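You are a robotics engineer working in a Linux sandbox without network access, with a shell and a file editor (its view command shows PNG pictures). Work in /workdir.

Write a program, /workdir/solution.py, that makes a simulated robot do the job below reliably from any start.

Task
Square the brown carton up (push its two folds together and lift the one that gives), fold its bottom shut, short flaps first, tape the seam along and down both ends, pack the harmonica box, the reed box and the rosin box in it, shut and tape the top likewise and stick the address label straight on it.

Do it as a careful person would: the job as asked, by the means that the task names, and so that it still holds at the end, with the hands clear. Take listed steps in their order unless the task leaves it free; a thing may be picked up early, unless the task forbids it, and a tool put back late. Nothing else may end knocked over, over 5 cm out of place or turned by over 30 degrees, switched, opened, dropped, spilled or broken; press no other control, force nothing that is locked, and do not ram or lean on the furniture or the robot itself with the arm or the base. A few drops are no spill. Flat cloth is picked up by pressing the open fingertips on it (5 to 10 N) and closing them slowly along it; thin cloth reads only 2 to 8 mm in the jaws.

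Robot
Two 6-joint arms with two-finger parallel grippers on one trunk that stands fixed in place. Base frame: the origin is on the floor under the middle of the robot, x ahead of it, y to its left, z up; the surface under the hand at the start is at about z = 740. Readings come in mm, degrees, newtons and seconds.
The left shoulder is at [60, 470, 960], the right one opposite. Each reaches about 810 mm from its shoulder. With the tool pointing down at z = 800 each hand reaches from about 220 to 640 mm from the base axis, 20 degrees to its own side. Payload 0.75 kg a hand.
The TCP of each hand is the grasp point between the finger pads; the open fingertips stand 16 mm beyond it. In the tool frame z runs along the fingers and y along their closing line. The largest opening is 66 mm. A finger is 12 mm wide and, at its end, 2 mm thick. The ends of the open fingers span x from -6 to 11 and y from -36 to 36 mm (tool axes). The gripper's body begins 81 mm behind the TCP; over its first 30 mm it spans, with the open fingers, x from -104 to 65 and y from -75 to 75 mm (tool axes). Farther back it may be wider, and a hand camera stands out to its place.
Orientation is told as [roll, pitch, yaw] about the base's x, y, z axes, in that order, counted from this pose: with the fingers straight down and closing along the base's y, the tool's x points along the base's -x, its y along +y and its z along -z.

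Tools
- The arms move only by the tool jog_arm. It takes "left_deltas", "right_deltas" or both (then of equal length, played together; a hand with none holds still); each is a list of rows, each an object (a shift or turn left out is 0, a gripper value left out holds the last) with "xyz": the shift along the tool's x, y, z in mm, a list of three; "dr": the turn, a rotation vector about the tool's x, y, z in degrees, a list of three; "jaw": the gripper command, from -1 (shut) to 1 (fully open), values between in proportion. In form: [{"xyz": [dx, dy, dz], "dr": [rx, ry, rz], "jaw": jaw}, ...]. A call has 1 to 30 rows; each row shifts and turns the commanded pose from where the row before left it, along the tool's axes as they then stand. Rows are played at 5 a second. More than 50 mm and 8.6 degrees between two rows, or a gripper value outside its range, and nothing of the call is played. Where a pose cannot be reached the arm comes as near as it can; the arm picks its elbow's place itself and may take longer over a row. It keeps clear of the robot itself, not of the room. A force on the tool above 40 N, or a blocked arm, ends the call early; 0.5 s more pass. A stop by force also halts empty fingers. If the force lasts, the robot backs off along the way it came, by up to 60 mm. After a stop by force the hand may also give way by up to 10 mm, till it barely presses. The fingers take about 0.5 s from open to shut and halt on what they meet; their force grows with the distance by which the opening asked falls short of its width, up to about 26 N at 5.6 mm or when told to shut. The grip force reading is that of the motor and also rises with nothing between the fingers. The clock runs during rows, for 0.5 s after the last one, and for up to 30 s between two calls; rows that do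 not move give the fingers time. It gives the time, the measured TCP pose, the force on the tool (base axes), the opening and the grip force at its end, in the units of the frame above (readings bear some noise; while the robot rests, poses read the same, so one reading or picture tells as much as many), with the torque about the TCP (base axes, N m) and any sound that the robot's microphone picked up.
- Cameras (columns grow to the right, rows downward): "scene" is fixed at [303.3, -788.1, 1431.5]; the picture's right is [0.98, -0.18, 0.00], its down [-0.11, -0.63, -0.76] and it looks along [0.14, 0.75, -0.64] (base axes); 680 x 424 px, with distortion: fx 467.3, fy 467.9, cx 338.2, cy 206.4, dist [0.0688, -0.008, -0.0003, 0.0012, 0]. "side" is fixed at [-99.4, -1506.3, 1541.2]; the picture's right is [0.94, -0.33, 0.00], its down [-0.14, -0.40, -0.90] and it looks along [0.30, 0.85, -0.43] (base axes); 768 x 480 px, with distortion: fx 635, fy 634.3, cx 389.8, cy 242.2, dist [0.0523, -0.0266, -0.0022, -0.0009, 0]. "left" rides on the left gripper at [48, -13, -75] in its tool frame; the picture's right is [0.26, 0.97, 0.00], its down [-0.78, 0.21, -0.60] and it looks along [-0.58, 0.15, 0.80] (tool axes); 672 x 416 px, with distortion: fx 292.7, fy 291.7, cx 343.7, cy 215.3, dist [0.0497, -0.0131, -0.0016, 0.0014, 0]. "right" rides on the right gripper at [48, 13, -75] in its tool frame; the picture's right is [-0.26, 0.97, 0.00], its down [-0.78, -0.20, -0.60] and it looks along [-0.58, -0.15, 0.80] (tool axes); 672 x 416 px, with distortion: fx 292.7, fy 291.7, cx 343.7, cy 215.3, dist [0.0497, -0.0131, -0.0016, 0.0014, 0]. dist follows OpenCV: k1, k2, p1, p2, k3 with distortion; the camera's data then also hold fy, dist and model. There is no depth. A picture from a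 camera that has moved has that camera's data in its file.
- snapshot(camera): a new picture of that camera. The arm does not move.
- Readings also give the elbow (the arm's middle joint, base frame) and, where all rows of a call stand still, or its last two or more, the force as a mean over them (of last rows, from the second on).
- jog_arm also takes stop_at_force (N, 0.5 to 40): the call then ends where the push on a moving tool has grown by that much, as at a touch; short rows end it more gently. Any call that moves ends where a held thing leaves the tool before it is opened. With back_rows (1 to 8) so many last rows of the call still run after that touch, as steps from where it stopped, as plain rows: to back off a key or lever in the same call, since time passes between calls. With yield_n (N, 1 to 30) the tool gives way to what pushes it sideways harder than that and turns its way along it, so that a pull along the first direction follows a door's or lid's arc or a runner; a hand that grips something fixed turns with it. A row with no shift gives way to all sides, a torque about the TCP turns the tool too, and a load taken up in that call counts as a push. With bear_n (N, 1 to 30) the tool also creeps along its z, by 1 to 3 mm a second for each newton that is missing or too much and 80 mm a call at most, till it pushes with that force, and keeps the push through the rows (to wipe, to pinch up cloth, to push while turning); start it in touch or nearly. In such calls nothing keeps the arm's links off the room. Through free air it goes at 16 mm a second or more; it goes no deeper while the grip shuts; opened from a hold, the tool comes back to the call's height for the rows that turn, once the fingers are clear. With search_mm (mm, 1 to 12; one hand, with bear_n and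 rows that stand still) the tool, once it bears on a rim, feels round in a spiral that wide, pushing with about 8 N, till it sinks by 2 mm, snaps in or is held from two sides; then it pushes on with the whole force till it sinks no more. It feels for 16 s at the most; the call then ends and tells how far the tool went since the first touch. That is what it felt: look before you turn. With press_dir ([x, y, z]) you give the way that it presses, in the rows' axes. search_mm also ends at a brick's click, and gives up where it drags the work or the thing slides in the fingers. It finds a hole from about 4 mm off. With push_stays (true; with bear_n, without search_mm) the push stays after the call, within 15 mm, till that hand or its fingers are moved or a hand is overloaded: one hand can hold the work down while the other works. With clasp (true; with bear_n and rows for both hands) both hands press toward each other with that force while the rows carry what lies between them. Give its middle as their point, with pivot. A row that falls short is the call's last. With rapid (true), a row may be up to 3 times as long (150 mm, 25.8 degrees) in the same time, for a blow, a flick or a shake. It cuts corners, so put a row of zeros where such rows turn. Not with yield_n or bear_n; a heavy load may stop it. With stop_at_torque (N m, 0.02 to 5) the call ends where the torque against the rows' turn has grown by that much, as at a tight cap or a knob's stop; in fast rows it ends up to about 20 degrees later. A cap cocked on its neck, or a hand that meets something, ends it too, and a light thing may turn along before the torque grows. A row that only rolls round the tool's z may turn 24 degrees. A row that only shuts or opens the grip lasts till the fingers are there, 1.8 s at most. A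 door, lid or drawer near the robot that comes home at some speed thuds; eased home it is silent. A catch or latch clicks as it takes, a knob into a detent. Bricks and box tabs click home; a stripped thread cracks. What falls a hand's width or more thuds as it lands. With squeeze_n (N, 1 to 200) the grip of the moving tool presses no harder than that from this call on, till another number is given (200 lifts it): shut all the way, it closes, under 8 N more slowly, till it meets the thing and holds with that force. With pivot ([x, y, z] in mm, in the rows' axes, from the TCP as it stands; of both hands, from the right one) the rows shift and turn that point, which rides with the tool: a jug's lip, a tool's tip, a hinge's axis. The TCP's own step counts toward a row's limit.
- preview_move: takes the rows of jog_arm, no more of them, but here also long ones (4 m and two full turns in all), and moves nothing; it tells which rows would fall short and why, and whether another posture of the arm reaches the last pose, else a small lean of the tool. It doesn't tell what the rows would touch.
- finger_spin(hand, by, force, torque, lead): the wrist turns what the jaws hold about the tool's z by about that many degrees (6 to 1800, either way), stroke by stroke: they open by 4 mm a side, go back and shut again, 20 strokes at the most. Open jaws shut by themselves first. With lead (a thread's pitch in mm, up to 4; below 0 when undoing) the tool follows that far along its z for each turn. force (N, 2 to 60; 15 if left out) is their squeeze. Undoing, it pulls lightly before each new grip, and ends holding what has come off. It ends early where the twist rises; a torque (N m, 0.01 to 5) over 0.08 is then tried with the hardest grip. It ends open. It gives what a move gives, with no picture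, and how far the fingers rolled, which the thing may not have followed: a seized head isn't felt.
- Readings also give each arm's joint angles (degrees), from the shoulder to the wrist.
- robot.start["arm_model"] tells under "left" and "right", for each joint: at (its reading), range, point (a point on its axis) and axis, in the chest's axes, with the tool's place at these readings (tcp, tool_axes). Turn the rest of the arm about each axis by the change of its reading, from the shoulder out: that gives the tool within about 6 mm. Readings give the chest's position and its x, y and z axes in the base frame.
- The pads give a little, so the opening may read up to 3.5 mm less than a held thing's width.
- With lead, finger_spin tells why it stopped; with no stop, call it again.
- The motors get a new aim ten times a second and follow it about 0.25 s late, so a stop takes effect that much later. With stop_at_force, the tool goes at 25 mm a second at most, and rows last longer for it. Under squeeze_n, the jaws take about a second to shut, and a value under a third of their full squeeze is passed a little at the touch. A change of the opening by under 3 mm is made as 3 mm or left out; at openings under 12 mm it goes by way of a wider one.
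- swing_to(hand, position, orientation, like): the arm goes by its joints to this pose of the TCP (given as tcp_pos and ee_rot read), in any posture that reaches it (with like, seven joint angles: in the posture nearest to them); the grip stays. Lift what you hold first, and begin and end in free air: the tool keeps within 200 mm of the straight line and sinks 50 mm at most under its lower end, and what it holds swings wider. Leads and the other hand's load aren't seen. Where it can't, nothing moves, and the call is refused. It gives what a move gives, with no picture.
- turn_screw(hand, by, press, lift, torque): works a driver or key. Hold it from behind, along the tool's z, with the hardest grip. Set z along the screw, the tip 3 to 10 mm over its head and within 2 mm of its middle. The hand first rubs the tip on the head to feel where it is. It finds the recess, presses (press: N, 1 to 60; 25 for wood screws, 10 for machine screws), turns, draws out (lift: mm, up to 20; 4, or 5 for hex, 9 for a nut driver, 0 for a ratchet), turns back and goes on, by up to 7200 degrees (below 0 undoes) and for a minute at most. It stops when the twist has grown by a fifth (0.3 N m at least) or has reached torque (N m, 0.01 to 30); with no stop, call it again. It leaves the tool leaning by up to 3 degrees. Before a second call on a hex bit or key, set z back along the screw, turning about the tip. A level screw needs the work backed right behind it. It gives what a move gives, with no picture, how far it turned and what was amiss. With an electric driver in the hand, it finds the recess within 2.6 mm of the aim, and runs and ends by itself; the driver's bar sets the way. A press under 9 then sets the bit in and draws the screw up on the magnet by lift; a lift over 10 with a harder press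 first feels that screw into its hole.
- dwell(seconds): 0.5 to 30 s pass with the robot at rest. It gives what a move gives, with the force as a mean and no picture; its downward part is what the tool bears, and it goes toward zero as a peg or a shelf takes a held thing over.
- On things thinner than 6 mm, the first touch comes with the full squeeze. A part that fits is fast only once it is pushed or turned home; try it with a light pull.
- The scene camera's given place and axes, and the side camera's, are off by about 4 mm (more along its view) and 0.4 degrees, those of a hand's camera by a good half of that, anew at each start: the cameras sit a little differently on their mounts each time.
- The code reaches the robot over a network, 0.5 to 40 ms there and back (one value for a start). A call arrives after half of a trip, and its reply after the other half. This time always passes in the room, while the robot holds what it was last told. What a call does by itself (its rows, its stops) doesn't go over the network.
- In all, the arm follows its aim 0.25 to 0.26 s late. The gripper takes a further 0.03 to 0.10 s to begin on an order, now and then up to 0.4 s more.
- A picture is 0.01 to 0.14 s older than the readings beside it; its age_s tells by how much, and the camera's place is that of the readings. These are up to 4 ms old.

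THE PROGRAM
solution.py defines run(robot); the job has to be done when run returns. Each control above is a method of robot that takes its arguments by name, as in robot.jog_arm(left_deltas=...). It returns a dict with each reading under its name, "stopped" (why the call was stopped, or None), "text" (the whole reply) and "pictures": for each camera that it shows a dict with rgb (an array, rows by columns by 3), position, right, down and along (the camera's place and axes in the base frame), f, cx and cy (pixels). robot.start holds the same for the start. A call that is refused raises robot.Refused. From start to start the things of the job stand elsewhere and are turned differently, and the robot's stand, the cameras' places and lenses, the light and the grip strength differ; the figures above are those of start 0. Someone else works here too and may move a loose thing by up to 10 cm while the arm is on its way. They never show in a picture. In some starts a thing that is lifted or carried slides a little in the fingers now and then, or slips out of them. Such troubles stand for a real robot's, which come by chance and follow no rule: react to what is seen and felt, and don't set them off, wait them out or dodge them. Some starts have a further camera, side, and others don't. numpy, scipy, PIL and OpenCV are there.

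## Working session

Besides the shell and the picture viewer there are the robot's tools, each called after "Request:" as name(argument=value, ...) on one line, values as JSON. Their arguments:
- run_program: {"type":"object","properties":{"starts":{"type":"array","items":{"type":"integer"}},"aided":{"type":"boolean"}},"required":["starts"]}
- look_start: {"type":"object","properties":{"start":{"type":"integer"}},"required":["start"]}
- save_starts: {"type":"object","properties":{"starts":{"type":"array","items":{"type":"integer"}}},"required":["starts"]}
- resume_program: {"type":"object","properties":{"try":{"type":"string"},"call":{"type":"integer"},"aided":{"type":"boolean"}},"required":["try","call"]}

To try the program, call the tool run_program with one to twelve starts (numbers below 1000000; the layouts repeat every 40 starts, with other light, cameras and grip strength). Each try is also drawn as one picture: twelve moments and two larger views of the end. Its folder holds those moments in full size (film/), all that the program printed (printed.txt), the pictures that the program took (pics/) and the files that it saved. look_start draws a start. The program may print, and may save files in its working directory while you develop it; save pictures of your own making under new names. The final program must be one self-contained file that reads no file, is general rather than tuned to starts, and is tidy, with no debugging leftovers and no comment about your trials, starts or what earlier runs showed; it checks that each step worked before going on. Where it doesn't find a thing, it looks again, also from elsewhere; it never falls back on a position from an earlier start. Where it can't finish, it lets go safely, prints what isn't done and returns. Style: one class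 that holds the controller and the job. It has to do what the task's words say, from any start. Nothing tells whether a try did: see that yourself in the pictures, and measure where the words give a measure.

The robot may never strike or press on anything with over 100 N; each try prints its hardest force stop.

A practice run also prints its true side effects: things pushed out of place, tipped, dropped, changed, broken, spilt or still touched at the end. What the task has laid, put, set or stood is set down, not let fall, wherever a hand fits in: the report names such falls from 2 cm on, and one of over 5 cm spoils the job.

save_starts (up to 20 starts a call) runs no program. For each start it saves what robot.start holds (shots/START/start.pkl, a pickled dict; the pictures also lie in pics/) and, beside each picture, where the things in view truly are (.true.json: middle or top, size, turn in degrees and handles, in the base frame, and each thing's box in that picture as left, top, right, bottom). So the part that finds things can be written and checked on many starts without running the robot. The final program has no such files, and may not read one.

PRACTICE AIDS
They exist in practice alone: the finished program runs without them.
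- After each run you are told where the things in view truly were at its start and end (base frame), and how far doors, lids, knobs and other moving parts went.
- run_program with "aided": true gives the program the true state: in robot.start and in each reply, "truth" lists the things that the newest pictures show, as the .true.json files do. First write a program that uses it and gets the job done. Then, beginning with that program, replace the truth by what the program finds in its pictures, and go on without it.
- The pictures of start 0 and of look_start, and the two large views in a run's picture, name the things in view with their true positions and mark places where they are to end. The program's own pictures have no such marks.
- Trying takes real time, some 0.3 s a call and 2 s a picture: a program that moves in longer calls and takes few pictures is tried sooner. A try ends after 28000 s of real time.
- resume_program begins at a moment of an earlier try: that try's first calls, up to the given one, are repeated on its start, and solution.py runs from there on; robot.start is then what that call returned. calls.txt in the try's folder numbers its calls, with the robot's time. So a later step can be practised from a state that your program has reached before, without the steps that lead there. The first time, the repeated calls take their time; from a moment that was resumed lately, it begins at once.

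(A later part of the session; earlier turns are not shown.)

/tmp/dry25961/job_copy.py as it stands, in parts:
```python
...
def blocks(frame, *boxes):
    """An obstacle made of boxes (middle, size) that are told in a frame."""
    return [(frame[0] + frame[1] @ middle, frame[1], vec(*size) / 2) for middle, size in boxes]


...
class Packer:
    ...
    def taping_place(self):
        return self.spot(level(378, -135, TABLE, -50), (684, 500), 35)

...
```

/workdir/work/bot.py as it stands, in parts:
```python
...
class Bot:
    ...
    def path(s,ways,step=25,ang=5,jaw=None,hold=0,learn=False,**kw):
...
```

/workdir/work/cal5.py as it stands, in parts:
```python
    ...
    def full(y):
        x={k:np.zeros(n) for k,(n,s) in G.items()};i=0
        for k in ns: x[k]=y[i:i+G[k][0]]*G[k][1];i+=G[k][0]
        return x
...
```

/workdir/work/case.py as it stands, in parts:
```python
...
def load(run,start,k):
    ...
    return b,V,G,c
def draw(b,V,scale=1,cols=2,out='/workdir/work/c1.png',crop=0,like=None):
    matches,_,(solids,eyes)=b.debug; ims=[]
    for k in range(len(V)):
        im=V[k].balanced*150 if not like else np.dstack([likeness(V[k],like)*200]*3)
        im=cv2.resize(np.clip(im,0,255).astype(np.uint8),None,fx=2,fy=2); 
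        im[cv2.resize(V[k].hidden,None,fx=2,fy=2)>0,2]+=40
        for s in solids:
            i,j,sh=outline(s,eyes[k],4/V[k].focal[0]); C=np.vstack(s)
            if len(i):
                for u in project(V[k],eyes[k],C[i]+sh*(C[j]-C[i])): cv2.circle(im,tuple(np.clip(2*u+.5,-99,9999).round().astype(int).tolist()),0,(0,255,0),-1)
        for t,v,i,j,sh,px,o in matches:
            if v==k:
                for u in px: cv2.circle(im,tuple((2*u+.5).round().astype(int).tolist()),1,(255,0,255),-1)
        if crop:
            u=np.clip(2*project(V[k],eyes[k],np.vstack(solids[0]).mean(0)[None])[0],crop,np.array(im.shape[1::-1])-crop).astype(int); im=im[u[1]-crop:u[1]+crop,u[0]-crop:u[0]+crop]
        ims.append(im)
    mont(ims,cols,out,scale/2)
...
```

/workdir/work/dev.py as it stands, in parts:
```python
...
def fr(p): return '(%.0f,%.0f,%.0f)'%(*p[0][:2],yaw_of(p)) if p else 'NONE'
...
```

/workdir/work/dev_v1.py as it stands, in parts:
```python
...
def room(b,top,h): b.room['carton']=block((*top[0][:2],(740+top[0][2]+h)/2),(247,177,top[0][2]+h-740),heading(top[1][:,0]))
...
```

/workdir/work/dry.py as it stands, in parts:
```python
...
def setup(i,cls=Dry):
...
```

```bash
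cd /workdir; cat work/src/80_label.py work/src/90_job.py; cat work/dev.py
```

```text
    # ---- The label

    def label_holds(self, azimuths):
        """A hand, and the ways in which it can pinch the label at one of azimuths, peel it off and lay it on the carton."""
        label, top = self.things["label"].frame, self.things["carton"].frame
        for azimuth, hand in itertools.product(azimuths, HANDS):
            holds = [(pinch, tilt) for roll in (90, -90) for pinch in [(-46, 0, azimuth, roll)] for tilt in (65, 55)
                     if self.best_score(hand, lambda: peeling(label, pinch, tilt), ignore=("label",), gap=22) > 1
                     and self.best_score(hand, lambda side: laying(label_place(top, hand, side), pinch), [(1,), (-1,)], ignore=("carton",)) > 3]
            if holds:
                return hand, holds
        return None

    def clear_feeder(self):
        """Drags the shut carton to where it leaves a hand room in front of the feeder, if there is such a place."""
        carton = self.things["carton"]
        for by in sorted(itertools.product(range(-60, 121, 20), range(-240, 121, 20)), key=lambda by: math.hypot(*by)):
            goal = shifted(carton.frame, (*by, 0))
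            rim = np.vstack([carried(frame, rim_of(LENGTH, BREADTH, (-50,))) for frame in between(carton.frame, goal, 5)[1:]])
            self.register("carton", moved(carton, shifted(goal, 8 * unit(self.things["label"].frame[0] - goal[0]))))
            fits = (rim[:, 0].min() > max(self.edge - 45, 195) and room_between(rim, self.obstacles("carton", "table")) > 8
                    and self.label_holds((0,)))
            self.register("carton", carton)
            if fits:
                self.clear_for(RIGHT)
                return self.drag("carton", goal, [UP])

    def take_label(self):
        """Pinches the end of the label that overhangs the feeder, and peels it off."""
        label = self.locate("label").frame
        if not self.label_holds((0,)):
            self.clear_feeder()
        hand, holds = self.label_holds((0, -15, 15, -30, 30)) or (LEFT, [])
        self.clear_for(hand)
        self.grip({hand: 22})
        poses, (pinch, _) = self.ready_one(hand, lambda *hold: peeling(label, *hold), holds, ignore=("label",))
        self.confirm("label", hand)
        self.go(hand, poses[1], step=8)
        self.settle({hand: poses[1]})
        self.nudge(hand, poses[2][0] - poses[1][0], step=6)
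        self.show("at label", (hand,))
        self.grip({hand: 0}, squeeze_n=200)
        self.go(hand, *poses[3:], step=6)
        self.holds[hand], self.grasp[hand] = "label", on_label(ORIGIN, pinch, 90)
        self.show("peeled", (hand, "scene"))

    def stick_label(self, hand):
        """Lays the label lengthwise on a long flap, and holds it there with the other hand while this one lets go."""
        top, pinch, helper = self.things["carton"].frame, pinch_of(self.grasp[hand]), OTHER[hand]

        def dab(hold, height=0, force=0):
            return pressing(helper, placed(place, tip_at((25, 0, 2 + height), lean(*hold))), -force * UP)

        self.nudge(hand, (top[0][2] + 130 - self.goal(hand)[0][2]) * UP)
        _, (side,) = self.ready_one(hand, lambda side: laying(label_place(top, hand, side), pinch), [(1,), (-1,)], ignore=("carton",))
        azimuth = yaw_of(label_place(top, helper, side))
        self.look(helper, self.pose(hand)[0] + 60 * self.pose(hand)[1][:, 2],
                  itertools.product((azimuth, azimuth + 45 * SIDE[hand]), (35, 48), (300,)))
        pinch = pinch_of(self.in_hand(hand, (6, 6, 8, 4, 10, 10)))
        self.note("pinch", vec(*pinch))
        place = label_place(self.confirm("carton"), hand, side)
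        poses = laying(place, pinch)
        self.go(hand, poses[1])
        self.settle({hand: poses[1]})
        self.show("over", ("left", "scene", "right"))
        self.nudge(hand, poses[2][0] - poses[1][0], step=5)
        self.holds[hand] = None
        self.done.add("lay the label on")
        self.grip({helper: 0})
        _, hold = self.ready_one(helper, lambda *hold: [dab(hold, 50), dab(hold)],
                                 itertools.product((90, 135, 180, -135, -90), (35,), (0, 90, -90, 180)), ignore=("carton",))
        self.go(helper, dab(hold), dab(hold, force=6), step=6)
        self.show("pressed", ("left", "scene"))
        self.grip({hand: 10})
        self.go(hand, *poses[3:5], step=4)
        self.go(hand, poses[5])
        self.go(helper, dab(hold, 50))
        self.show("let go", ("left", "scene"))

    def press_label(self):
        """Finds the label on the carton, and dabs it down from its middle outward with the open right fingers."""
        top = self.things["carton"].frame
        label = self.locate("label on top", *[thing(label_shape, "white", placed(top, level(0, y, 3, 0))) for y in (LABEL_PLACE, -LABEL_PLACE)]).frame
        del self.room["label on top"]
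        self.note("LABEL", seen_from(top, label)[0], yaw_of(seen_from(top, label)))

        def dab(hold, x, height=0, force=0):
            return pressing(RIGHT, placed(label, tip_at((x, 0, height), lean(*hold))), -force * UP)

        self.grip({RIGHT: 44})
        _, hold = self.ready_one(RIGHT, lambda *hold: [dab(hold, 0, 50), dab(hold, -50), dab(hold, 50)],
                                 itertools.product((0, 180), (0, 15, 30), (0, 180)), ignore=("carton",))
        for gap, xs in ((44, (0, -17, -34, -50, 17, 34, 50)), (6, (42, 8, -25, -46))):
            self.grip({RIGHT: gap})
            for x in xs:
                self.go(RIGHT, dab(hold, x, 14), step=12)
                self.go(RIGHT, dab(hold, x), dab(hold, x, force=5), dab(hold, x), dab(hold, x, 14), step=6)
        self.go(RIGHT, dab(hold, x, 60))
        self.show("dabbed", ("left", "scene"))

    # ---- The job

    def next_step(self):
        """What is to be done next as the things were last seen: its name, a method and its arguments. None when all is done."""
        carton = self.things["carton"]
        if self.lies_flat():
            flat = self.squaring_place()
            if flat is None or self.gun_room(TAPING_GRASP) < 1:
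                return "move the gun aside", self.move_gun_aside
            zones = self.zones(flat)
            for name in ITEMS:
                if room_between(footprint(self.things[name], self.things[name].frame), zones) < 0:
                    return f"put the {name} aside", self.park, name, zones
            if flat is not carton.frame:
                return "slide the flat carton clear", self.slide_flat, flat
        if self.lies_flat() or carton.shape is tube_shape and carton.extras[0] < 80:
            return "square the carton", self.square_up
        if carton.shape is tube_shape:
            return "stand the carton up", self.stand_up
        end = "top" if carton.shape is upright_shape else "bottom"
        if f"tape the {end}" not in self.done:
            return self.closing_step(end)
        if end == "bottom":
            return "turn the carton over", self.turn_over
        for hand in HANDS:
            if self.holds[hand] == "label":
                return "lay the label on", self.stick_label, hand
        if "lay the label on" not in self.done:
            return "take the label", self.take_label
        if "press the label down" not in self.done:
            return "press the label down", self.press_label
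        if any(apart(self.things["gun"].frame, self.home) > (20, 12)):
            return "put the gun back", self.move_gun, self.home
        return None

    def closing_step(self, end):
        """The next step with the carton standing and this end of it up."""
        carton = self.things["carton"]
        near, right, far, left = carton.extras
        place = self.packing_place() if end == "top" and min(near, far) < 22 else self.taping_place()
        if any(apart(carton.frame, place) > (35, 9)) and min(near, far) < 75:
            return f"move the carton for work on its {end}", self.tow, place
        for name in ITEMS:
            if end == "top" and f"pack the {name}" not in self.done:
                return f"pack the {name}", self.pack, name
        if min(right, left) < 75:
            return f"fold the short {end} flaps", self.fold_short
        for name, side, angle in (("far", 1, far), ("near", -1, near)):
            if angle < 22:
                return f"fold the {name} {end} flap", self.fold_long, side
        if self.gun_room(TAPING_GRASP) < 0.5:
            return "move the gun aside", self.move_gun_aside
        return f"tape the {end}", self.tape

    def work(self):
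        """Takes step after step. After one has failed it lets go, looks afresh and goes on from what it sees."""
        tried, step = [], ("look the table over", self.survey)
        while step:
            name, method, *arguments = step
            if tried.count(name) == (12 if method == self.recover else 4):
                raise RuntimeError(f"it didn't manage to {name}")
            tried.append(name)
            self.stage(name)
            try:
                method(*arguments)
                self.done.add(name)
                step = self.next_step()
            except RuntimeError as trouble:
                print(f"Couldn't {name}: {trouble}.")
                self.note("TROUBLE", trouble)
                step = ("recover", self.recover) if self.home else step

    def recover(self):
        """Lets go, and looks for the carton and for the thing that was being handled."""
        self.let_go()
        self.review()
        name, carton = self.handled, self.things["carton"]
        if name == "gun":
            self.locate(name, hands=(RIGHT,))
        elif name and not (carton.shape is upright_shape and max(carton.extras) < 20 and self.is_packed(name)):
            self.locate(name, *[small_box(name, self.things[name].frame, height) for height in ITEMS[name][::-1]], hands=(LEFT,))
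        self.handled = None

    def let_go(self):
        """Takes the hands off the work, and puts back the gun or the box that they hold."""
        for hand in HANDS[::-1]:
            name, pose = self.holds[hand], self.pose(hand)
            if name and name != "label":
                self.grip({hand: 0})
                if self.gap(hand) < 12:
                    under = placed(pose, seen_from(self.grasp[hand], ORIGIN))
                    self.register(name, moved(self.things[name], level(*under[0][:2], self.things[name].frame[0][2], yaw_of(under))))
                    self.unload(hand)
            if not self.holds[hand] and self.gap(hand) < 56:
                self.grip({hand: self.gap(hand) + 10}, squeeze_n=200)
            for away in (shifted(backed(pose, 40), 30 * UP), shifted(pose, 40 * UP), backed(pose, 30)):
                if self.chain({hand: [away]}, self.aimed, 8, 5):
                    self.go(hand, away, step=8)
                    break
        for hand in HANDS:
            if self.holds[hand] not in (None, "label"):
                self.put_back(hand)

    def finish(self):
        """Does the job and takes the hands away. Where it can't finish, it lets go and tells what isn't done."""
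        try:
            self.work()
        except RuntimeError as trouble:
            print(f"Giving up, as {trouble}. Not done: {', '.join(step for step in JOB if step not in self.done)}.")
            with contextlib.suppress(RuntimeError):
                self.let_go()
        for hand in HANDS:
            with contextlib.suppress(RuntimeError):
                self.travel(hand, REST)


def run(robot):
    Packer(robot).finish()
import sys,os,pickle,time,traceback,glob
sys.path.insert(0,'/workdir/work')
os.system('cat %s/*.py > job_copy.py'%os.environ.get('SRC','/workdir/work/src')); sys.path.insert(0,os.getcwd())
from job_copy import *
import job_copy
np.set_printoptions(suppress=True,linewidth=200,precision=1)
LOG=open('log.txt','w')
def log(*a): print(*a,file=LOG,flush=True)
def fr(p): return '(%.0f,%.0f,%.0f)'%(*p[0][:2],yaw_of(p)) if p else 'NONE'
TN={'gun':'blue tape gun','label':'address label','carton':'brown carton','label on top':'address label'}
def true_frame(T,name,like):
    """true frame and extras of a thing, given the truth and the thing as believed"""
    t=T.get(TN.get(name,name))
    if not t: return None
    c=vec(*t['centre']); near=lambda yaw,per:yaw_of(like.frame)+wrap(yaw-yaw_of(like.frame),per); z=like.frame[0][2]
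    if name=='gun': return level(*c[:2],z,t['yaw']),()
    if name.startswith('label'): return level(*c[:2],z,near(t['yaw']+90,180)),()
    if name in ITEMS: return level(*c[:2],z,near(t['yaw'],180)),like.extras
    now=lambda k:T.get(k,{}).get('now',np.nan)
    if like.shape is flat_shape: return level(*(c+rz(t['yaw'])@vec(85,0,0))[:2],z,t['yaw']),()
    if like.shape is tube_shape: return level(*(c+rz(t['yaw'])@vec(85,0,0))[:2],z,t['yaw']),(np.nanmax([now('left wall'),now('right wall'),-1]),)
    yaw=near(t['yaw'],180); ax=rz(yaw); s=1 if (like.frame[0]-c)@ax[:,1]>0 else -1
    end='top' if like.shape is upright_shape else 'bottom'
    ab=('front','back')[::s]; lw=T.get('left wall') or T.get('left %s flap'%end); rw=T.get('right wall') or T.get('right %s flap'%end)
    lr=('left','right')
    if lw and (vec(*lw['centre'])-c)@ax[:,0]>0 or rw and (vec(*rw['centre'])-c)@ax[:,0]<0: lr=lr[::-1]
    return level(*(c+s*86.7*ax[:,1])[:2],z,yaw),tuple(now('%s %s flap'%(k,end)) for k in (ab[0],lr[1],ab[1],lr[0]))
class Dev(Packer):
    fix=True   # replace bad perception by the truth
    stop_at=None; quiet=False
    def __init__(s,robot,state=None):
        s.n=0; s.truth={}; s.k=0; s.ncase=0
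        if state:
            super().__init__(FakeRobot(1)); s.robot=robot
            if not state.startswith('/'):
                r,n=state.split('/'); state=glob.glob(f'/workdir/runs/{r}*/{n}.pkl')[0]
            s.__dict__.update(pickle.load(open(state,'rb'))); s.resumed=True
        else: super().__init__(robot); s.resumed=False
    def survey(s):
        if s.resumed: return
        t0=time.time(); super().survey(); log('SURVEY t=%.0f'%s.last['clock'],'edge',s.edge,s.end,'off',s.offset['left'],s.offset['right'],'real %.0f'%(time.time()-t0))
        for n,t in s.things.items(): s.compare('survey',n,t)
    def compare(s,tag,name,t):
        tf=true_frame(s.truth,name,t)
        if not tf: log('   ',tag,name,fr(t.frame),t.extras,'a%.2f'%t.agreement,'no truth'); return False
        e=vec(*(t.frame[0]-tf[0][0])[:2],wrap(yaw_of(t.frame)-yaw_of(tf[0]))); ee=t.extras-vec(*tf[1]); tr=s.truth[TN.get(name,name)]
        bad=np.abs(e).max()>7 or len(ee) and np.nanmax(np.abs(np.append(ee,0)))>9
        log('   ',tag,name,t.shape.__name__[:6] if name=='carton' else '',fr(tf[0]),vec(*tf[1]) if name=='carton' else '','err',e,ee.round() if name=='carton' else '','a%.2f'%t.agreement,'tilt',tr['tilt'],'BAD' if bad else '')
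        if bad and s.fix: t.frame=tf[0]; t.extras=np.where(np.isnan(vec(*tf[1])),t.extras,vec(*tf[1]))
        return bad
    def save(s,name):
        d={k:v for k,v in s.__dict__.items() if k not in('robot','debug')}; d['last']={k:v for k,v in s.last.items() if k not in('pictures','truth')}
        pickle.dump(d,open(name+'.pkl','wb'))
    def stage(s,name):
        s.k+=1; s.save('s%d'%s.k); log('== s%d #%d t=%.0f %s %s'%(s.k,s.n,s.last['clock'],time.strftime('%H:%M'),name))
        if s.stop_at and s.stop_at in name: raise SystemExit
    def call(s,name,**k):
        s.n+=1; r=super().call(name,**k)
        if r.get('stopped'): log('  STOP #%d'%s.n,r['stopped'][:160])
        for ln in r.get('text','').splitlines():
            if 'heard' in ln.lower() and ('snap' in ln or 'rip' not in ln): log('  SOUND #%d'%s.n,ln[:200])
        if name=='snapshot': s.truth.update({t['name'].replace('brown carton ',''):t for t in r.get('truth',[])})
        return r
    def snap(s,camera):
        v=super().snap(camera); v.n=s.n; v.sum=int(v.rgb.sum()); return v
    def identify(s,guesses,views,*a,**k):
        s.ncase+=1
        case=dict(guesses=[{**vars(g),'shape':g.shape.__name__} for g in guesses],views=s.dump_views(views),cal=s.cal(),truth=s.truth,name=s.seeking)
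        pickle.dump(case,open('case%03d.pkl'%s.ncase,'wb'))
        r=super().identify(guesses,views,*a,**k); tag='case%d/%d'%(s.ncase,len(views))
        if r is None:
            log('   ',tag,s.seeking,'NOT FOUND')
            if s.fix:
                g=guesses[0]; r=thing(g.shape,g.colour,g.frame,g.extras); s.compare('guess',s.seeking,r)
        else: s.compare(tag,s.seeking,r)
        return r
    def locate(s,name,*a,**k): s.seeking=name; s.truth={}; return super().locate(name,*a,**k)
    def glance(s,name,*a,**k): s.seeking=name; s.truth={}; return super().glance(name,*a,**k)
    def in_hand(s,hand,spread):
        s.truth={}; s.ncase+=1; name=s.holds[hand]; snaps=[]; snap=s.snap
        s.snap=lambda c:(snaps.append(snap(c)),snaps[-1])[1]
        try: g=super().in_hand(hand,spread)
        finally:
            del s.snap; t=s.truth.get(TN[name],{}); nominal=placed(s.pose(hand),seen_from(s.grasp[hand],ORIGIN))
            pickle.dump(dict(guesses=[dict(shape=s.things[name].shape.__name__,colour=s.things[name].colour,frame=nominal,extras=())],views=s.dump_views(snaps),cal=s.cal(),truth=s.truth,name=name,pose=s.pose(hand),spread=spread),open('case%03d.pkl'%s.ncase,'wb'))
        f=placed(s.pose(hand),seen_from(g,ORIGIN)); d=seen_from(nominal,f)
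        log('    case%d in_hand'%s.ncase,name,'shift',d[0],'turn',turn_between(np.eye(3),d[1]),'fit',f[0],'tilt %.1f'%np.degrees(np.arccos(f[1][2,2])),'pitch %.1f'%np.degrees(np.arcsin(-f[1][2,0])),'truth',{k:v for k,v in t.items() if k in('centre','yaw','tilt')})
        return g
    def dump_views(s,views): return [{k:v for k,v in vars(v).items() if k in('camera','told','distortion','focal','centre','read','n','sum')} for v in views]
    def cal(s): return {k:getattr(s,k) for k in('offset','shift','skew','grey')}
    def note(s,*a): log('  ',*a)
    def say(s,tag='',hs=HANDS):
        log(tag,'#%d'%s.n,*['%s p%s e%s F%s g%.1f'%(h[0].upper(),s.pose(h)[0].round().astype(int),s.miss(h).round().astype(int),np.round(s.last[h+'_force']).astype(int),s.gap(h)) for h in hs])
    def show(s,tag='',cams=('scene',),hs=HANDS):
        s.truth={}
        for c in cams: s.call('snapshot',camera=c if c in s.skew else 'scene')
        s.say(tag,hs); T=s.truth; c=T.get('brown carton',{})
        log('     carton',c.get('centre'),c.get('yaw'),c.get('tilt'),' '.join('%s=%d'%(''.join(w[0] for w in k.split()),t['now']) for k,t in sorted(T.items()) if 'now' in t and t['now'] and k!='back wall'),
            *[(k[:5],t['centre'],t['yaw'],t['tilt']) for k,t in T.items() if k.endswith(s.holds[LEFT] or '#') or k.endswith(s.holds[RIGHT] or '#')])
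    def roller(s,top,grasp):
        p,R=s.pose(RIGHT); r=p+R@((ROLLER-grasp[0])@grasp[1]); log('     roller',(r-top[0])@top[1],'heard',len(s.heard),set(s.heard))
    def go_on(s):
        try: s.finish(); log('FINISHED t=%.0f'%s.last['clock'],'not done:',[j for j in JOB if j not in s.done])
        except SystemExit: log('STOPPED')
        except Exception: log('FAILED',traceback.format_exc()[-900:])
        s.show('end',('scene','side'))
class FakeRobot:
    Refused=KeyError
    def __init__(s,i=1): s.start=pickle.load(open(f'/workdir/shots/{i}/start.pkl','rb'))
def why(b,hand,poses,ignore=('carton',),other=None,gap=None,absent=()):
    out=[]
    if not all(inverse(hand,p) for p in poses): return 'unreach %s'%[(i,round(np.linalg.norm(p[0]-HAND*p[1][:,2]-SHOULDER[hand]))) for i,p in enumerate(poses) if not inverse(hand,p)]
    for first in inverse(hand,poses[0]):
        f=b.chain({hand:poses[1:]},{hand:first},60,15)
        if not f: out.append('jump'); continue
        P=np.array(f[0][hand]); names=list(b.room)
        cl={n:min(b.clearance(hand,q,[m for m in names if m!=n],None,False,gap) for q in P) for n in names if n not in ignore}
        cl['self']=min(b.clearance(hand,q,names,None,False,gap) for q in P)-.01
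        if other is not None: cl['other']=min(b.clearance(hand,q,names,other,False,gap) for q in P)
        n=min(cl,key=cl.get)
        out.append('q4 %d..%d q5 %d..%d q6 %d..%d q3>%d q2<%d %s %d first %d'%(P[:,3].min(),P[:,3].max(),P[:,4].min(),P[:,4].max(),P[:,5].min(),P[:,5].max(),P[:,2].min(),P[:,1].max(),n,cl[n],b.clearance(hand,first,absent,other,True,gap)))
    return out
def _ready(s,way,options,common=((),),**k):
    try: return Packer.ready(s,way,options,common,**k)
    except RuntimeError:
        for hand in options:
            kk={'ignore':(),'other':s.other_arm(hand) if len(options)==1 else None,**k}
            for o in sorted([(*c,*o) for c in common for o in options[hand]],key=lambda o:-s.rate(hand,way(hand,*o),**kk)[0])[:3]: s.note('WHY',hand,o,why(s,hand,way(hand,*o),**kk))
        raise
Dev.ready=_ready
class Dry(Dev):
    def call(s,name,**k):
        for h in HANDS:
            rows=k.get(h+'_deltas') or [{}]
            if 'jaw' in rows[-1]: s.last[h+'_finger_gap']=(rows[-1]['jaw']+1)*33
            q=s.aimed[h]-s.offset[h]; p,R=forward(h,q); s.last[h+'_joint angles']=np.insert(q,2,0); s.last[h+'_tcp_pos']=p
            s.last[h+'_ee_rot']=Rotation.from_matrix(R@DOWN.T).as_euler('xyz',degrees=True)
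        s.last['clock']+=k.get('seconds',.5)+.2*max(len(k.get(h+'_deltas',[])) for h in HANDS); s.n+=1
        s.heard+=['rip']
        return {'stopped':None}
    def swing(s,hand,target): s.aimed[hand]=target; return Packer.swing(s,hand,target)
    def note(s,*a):
        s.notes.append(' '.join(str(x) for x in a))
        if a[0]=='TROUBLE': raise Exception(a[1])
    def stage(s,name): s.notes.append('== '+name); s.at=name
    def show(s,*a,**k): pass
    def roller(s,*a): pass
    def snap(s,c): return SimpleNamespace(camera='scene',told=(vec(0,0,2000),DOWN),distortion=[0]*5,focal=vec(1,1),centre=vec(1,1),likeness={c:np.ones((4,4),np.float32) for c in HUES},balanced=np.ones((4,4,3),np.float32))
    def survey(s): pass
    def check_grip(s,*a): pass
    def check_hold(s,*a): pass
    def brownness(s,view,balls): return np.full(len(balls),.7 if len(s.notes)%1==0 and s.flip() else .4)
    def flip(s): s.fl=not getattr(s,'fl',False); return s.fl
    def in_hand(s,hand,spread): return s.grasp[hand]
    def is_packed(s,name):
        top=s.things['carton'].frame; s.look(LEFT, top[0] - 75 * UP, itertools.product((yaw_of(top), yaw_of(top) + 180), (0, 8), (350, 400))); s.room.pop(name,None); return True
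    def touch_table(s,*a): pass
    def identify(s,guesses,views,*a,**k): return guesses[0]
```

```bash
cd /workdir/work; cat dry.py; cat dryall; cat ed.py; cat build.sh; cat sec; python - <<'E'
import pickle,numpy as np
L=pickle.load(open('layouts.pkl','rb'))
print(type(L)); 
k=list(L)[0] if isinstance(L,dict) else 0
print(L[k])
E
```

```text
import sys,os; os.makedirs('/tmp/dry%d'%os.getpid(),exist_ok=True); os.chdir('/tmp/dry%d'%os.getpid()); sys.path.insert(0,'/workdir/work')
from dev import *
L=pickle.load(open('/workdir/work/layouts.pkl','rb'))
def setup(i,cls=Dry):
    b=cls(FakeRobot(i)); b.notes=[]; l=L[i]; f='/workdir/work/surv_%d.pkl'%i
    if os.path.exists(f):
        d=pickle.load(open(f,'rb')); l={**l,**d['frames']}; b.edge=d['edge']; b.room['clutter']=d['room']['clutter']
    else:
        b.edge=min(l['edge'],295)-3; b.room['clutter']=block((b.edge+440+200,-280,880),(400,480,280))
    b.end=max(l['left'],385); b.home=l['gun']
    b.register('carton',thing(flat_shape,'brown',level(*l['carton'][0][:2],TABLE,yaw_of(l['carton']))))
    b.register('gun',thing(gun_shape,'blue',l['gun'])); b.register('label',thing(label_shape,'white',l['label']))
    for n in ITEMS: b.register(n,small_box(n,l[n],ITEMS[n][2]))
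    for h in HANDS: b.aimed[h]=REST.copy()
    b.call('x')
    return b
if __name__=='__main__':
  for i in eval(sys.argv[1]):
    t0=time.time(); b=setup(i)
    try: b.work(); r='OK'
    except Exception as e: r='FAIL at %s: %s'%(b.at,e)+('' if type(e) is Exception else traceback.format_exc()[-600:])
    sc=[int(n.split('score ')[1].split('.')[0]) for n in b.notes if 'score ' in n]
    print(i,r,'t=%.0f calls %d cpu %.0f'%(b.last['clock'],b.n,time.time()-t0),'min score',min(sc or [0]),flush=True)
    if len(sys.argv)>2: print('\n'.join(b.notes))
    elif r!='OK': print('\n'.join('     '+n[:230] for n in b.notes[-7:] if 'WHY' in n))
#!/bin/bash
cd /workdir/work; export OMP_NUM_THREADS=1 OPENBLAS_NUM_THREADS=1
(python3 dry.py "list(${1:-range(40)})[::2]" > /tmp/d1.txt 2>&1 & python3 dry.py "list(${1:-range(40)})[1::2]" > /tmp/d2.txt 2>&1; wait)
cat /tmp/d1.txt /tmp/d2.txt | grep " OK " | awk '{printf "%s(%s) ",$1,$NF}'; echo; cat /tmp/d1.txt /tmp/d2.txt | grep -v "^Couldn\| OK \|^$" | cut -c1-220
def sub(f,a,b,n=1):
    p='/workdir/work/src/'+f; s=open(p).read(); assert a in s,(f,a); open(p,'w').write(s.replace(a,b) if n==0 else s.replace(a,b,n))
def cut(f,a,b,new=''):
    """replaces from a up to (not including) b"""
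    p='/workdir/work/src/'+f; s=open(p).read(); i=s.index(a); j=s.index(b,i) if b else len(s); open(p,'w').write(s[:i]+new+s[j:])
#!/bin/bash
cat /workdir/work/src/*.py > /workdir/work/job.py
#!/bin/bash
# sec run start pattern : the log sections whose header matches
awk -v p="$3" '/^== /{on=($0~p)} on' /workdir/runs/$1_start$2/log.txt | grep -v "chosen" | sed 's/brown carton //g' | awk '/^     carton/{sub(/^ +carton/," |"); printf "%s",$0; next}{printf "\n%s",$0}' | sed 's/\.0\([],) ]\)/\1/g; s/  */ /g' | cut -c1-${4:-220}
<class 'dict'>
{'gun': (array([ 422.71762351, -578.60575931,  769.        ]), array([[ 0.92501174, -0.37993853,  0.        ],
       [ 0.37993853,  0.92501174,  0.        ],
       [ 0.        ,  0.        ,  1.        ]])), 'leaflet': (array([ 674.09065426, -202.06231035,  740.        ]), array([[ 0.99923453, -0.03911983,  0.        ],
       [ 0.03911983,  0.99923453,  0.        ],
       [ 0.        ,  0.        ,  1.        ]])), 'edge': np.float64(211.0), 'left': np.float64(388.0), 'carton': (array([ 443.79294427, -230.92930027,  742.        ]), array([[ 0.99756405,  0.06975647,  0.        ],
       [-0.06975647,  0.99756405,  0.        ],
       [ 0.        ,  0.        ,  1.        ]])), 'label': (array([549.,  38., 815.]), array([[ 0.99939083,  0.0348995 ,  0.        ],
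       [-0.0348995 ,  0.99939083,  0.        ],
       [ 0.        ,  0.        ,  1.        ]])), 'reed box': (array([359.,   9., 753.]), array([[-0.75470958, -0.65605903,  0.        ],
       [ 0.65605903, -0.75470958,  0.        ],
       [ 0.        ,  0.        ,  1.        ]])), 'harmonica box': (array([417., 184., 755.]), array([[ 0.40673664,  0.91354546,  0.        ],
       [-0.91354546,  0.40673664,  0.        ],
       [ 0.        ,  0.        ,  1.        ]])), 'rosin box': (array([317., 203., 754.]), array([[-0.60181502, -0.79863551,  0.        ],
       [ 0.79863551, -0.60181502,  0.        ],
       [ 0.        ,  0.        ,  1.        ]]))}
```

```bash
cd /workdir/work; cat > plotl.py <<'E'
import sys; sys.path.insert(0,'/workdir/work')
from dry import *
def plot(b,title,extra=()):
    im=np.full((560,380,3),255,np.uint8)
    P=lambda p:(int((p[0]-100)/2.0),int((520-p[1])/2.3))
    for n,bs in b.room.items():
        if n in('table','wall'): continue
        for m,a,h in bs:
            c=[P(m+a@(sx*h[0],sy*h[1],0)) for sx,sy in((1,1),(1,-1),(-1,-1),(-1,1))]
            cv2.polylines(im,[np.array(c)],True,{'carton':(0,90,160),'gun':(255,0,0),'label':(0,0,0),'reed box':(0,200,200),'harmonica box':(0,0,255),'rosin box':(0,160,0)}.get(n,(170,170,170)),1)
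    for m,a,h in extra:
        c=[P(m+a@(sx*h[0],sy*h[1],0)) for sx,sy in((1,1),(1,-1),(-1,-1),(-1,1))]; cv2.polylines(im,[np.array(c)],True,(255,0,255),1)
    cv2.line(im,P((b.edge,-700)),P((b.edge,b.end)),(0,0,0),1); cv2.putText(im,title,(5,15),0,.5,(0,0,0))
    return im
if __name__=='__main__':
    ims=[]
    for i in eval(sys.argv[1]):
        b=setup(i); ims.append(plot(b,str(i),blocks(b.taping_place(),((0,0,0),(247,177,1)))))
        print(i,'edge',b.edge,*[(n[:4],fr(t.frame)) for n,t in b.things.items()])
    while len(ims)%4: ims.append(ims[0]*0)
    cv2.imwrite('/workdir/work/c1.png',np.vstack([np.hstack(ims[k:k+4]) for k in range(0,len(ims),4)]))
E
python3 plotl.py "[14,29,19,20,21,39,0,34]"
```

```text
14 edge 211.0 ('cart', '(301,-304,-86)') ('gun', '(384,-597,9)') ('labe', '(577,-91,21)') ('reed', '(398,-12,-124)') ('harm', '(237,22,71)') ('rosi', '(345,148,-121)')
29 edge 220.0 ('cart', '(338,-266,-85)') ('gun', '(478,-586,35)') ('labe', '(577,33,22)') ('reed', '(343,44,155)') ('harm', '(288,169,128)') ('rosi', '(386,225,83)')
19 edge 253.0 ('cart', '(431,-234,-60)') ('gun', '(447,-538,8)') ('labe', '(565,143,7)') ('reed', '(391,232,77)') ('harm', '(520,319,-6)') ('rosi', '(449,53,-171)')
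20 edge 217.0 ('cart', '(422,-231,-72)') ('gun', '(499,-550,30)') ('labe', '(459,72,14)') ('reed', '(609,-92,114)') ('harm', '(300,81,174)') ('rosi', '(459,267,-12)')
21 edge 211.0 ('cart', '(349,-296,-77)') ('gun', '(414,-592,8)') ('labe', '(534,-40,3)') ('reed', '(301,23,-102)') ('harm', '(213,57,88)') ('rosi', '(277,199,143)')
39 edge 223.0 ('cart', '(372,-226,-172)') ('gun', '(363,-632,10)') ('labe', '(471,21,-0)') ('reed', '(233,5,-86)') ('harm', '(336,188,72)') ('rosi', '(426,150,-77)')
0 edge 211.0 ('cart', '(440,-228,-3)') ('gun', '(415,-585,22)') ('labe', '(545,40,-2)') ('reed', '(356,10,139)') ('harm', '(413,186,114)') ('rosi', '(313,205,127)')
34 edge 214.0 ('cart', '(387,-226,-63)') ('gun', '(332,-585,13)') ('labe', '(454,131,-1)') ('reed', '(341,135,-123)') ('harm', '(330,299,49)') ('rosi', '(443,284,51)')
```

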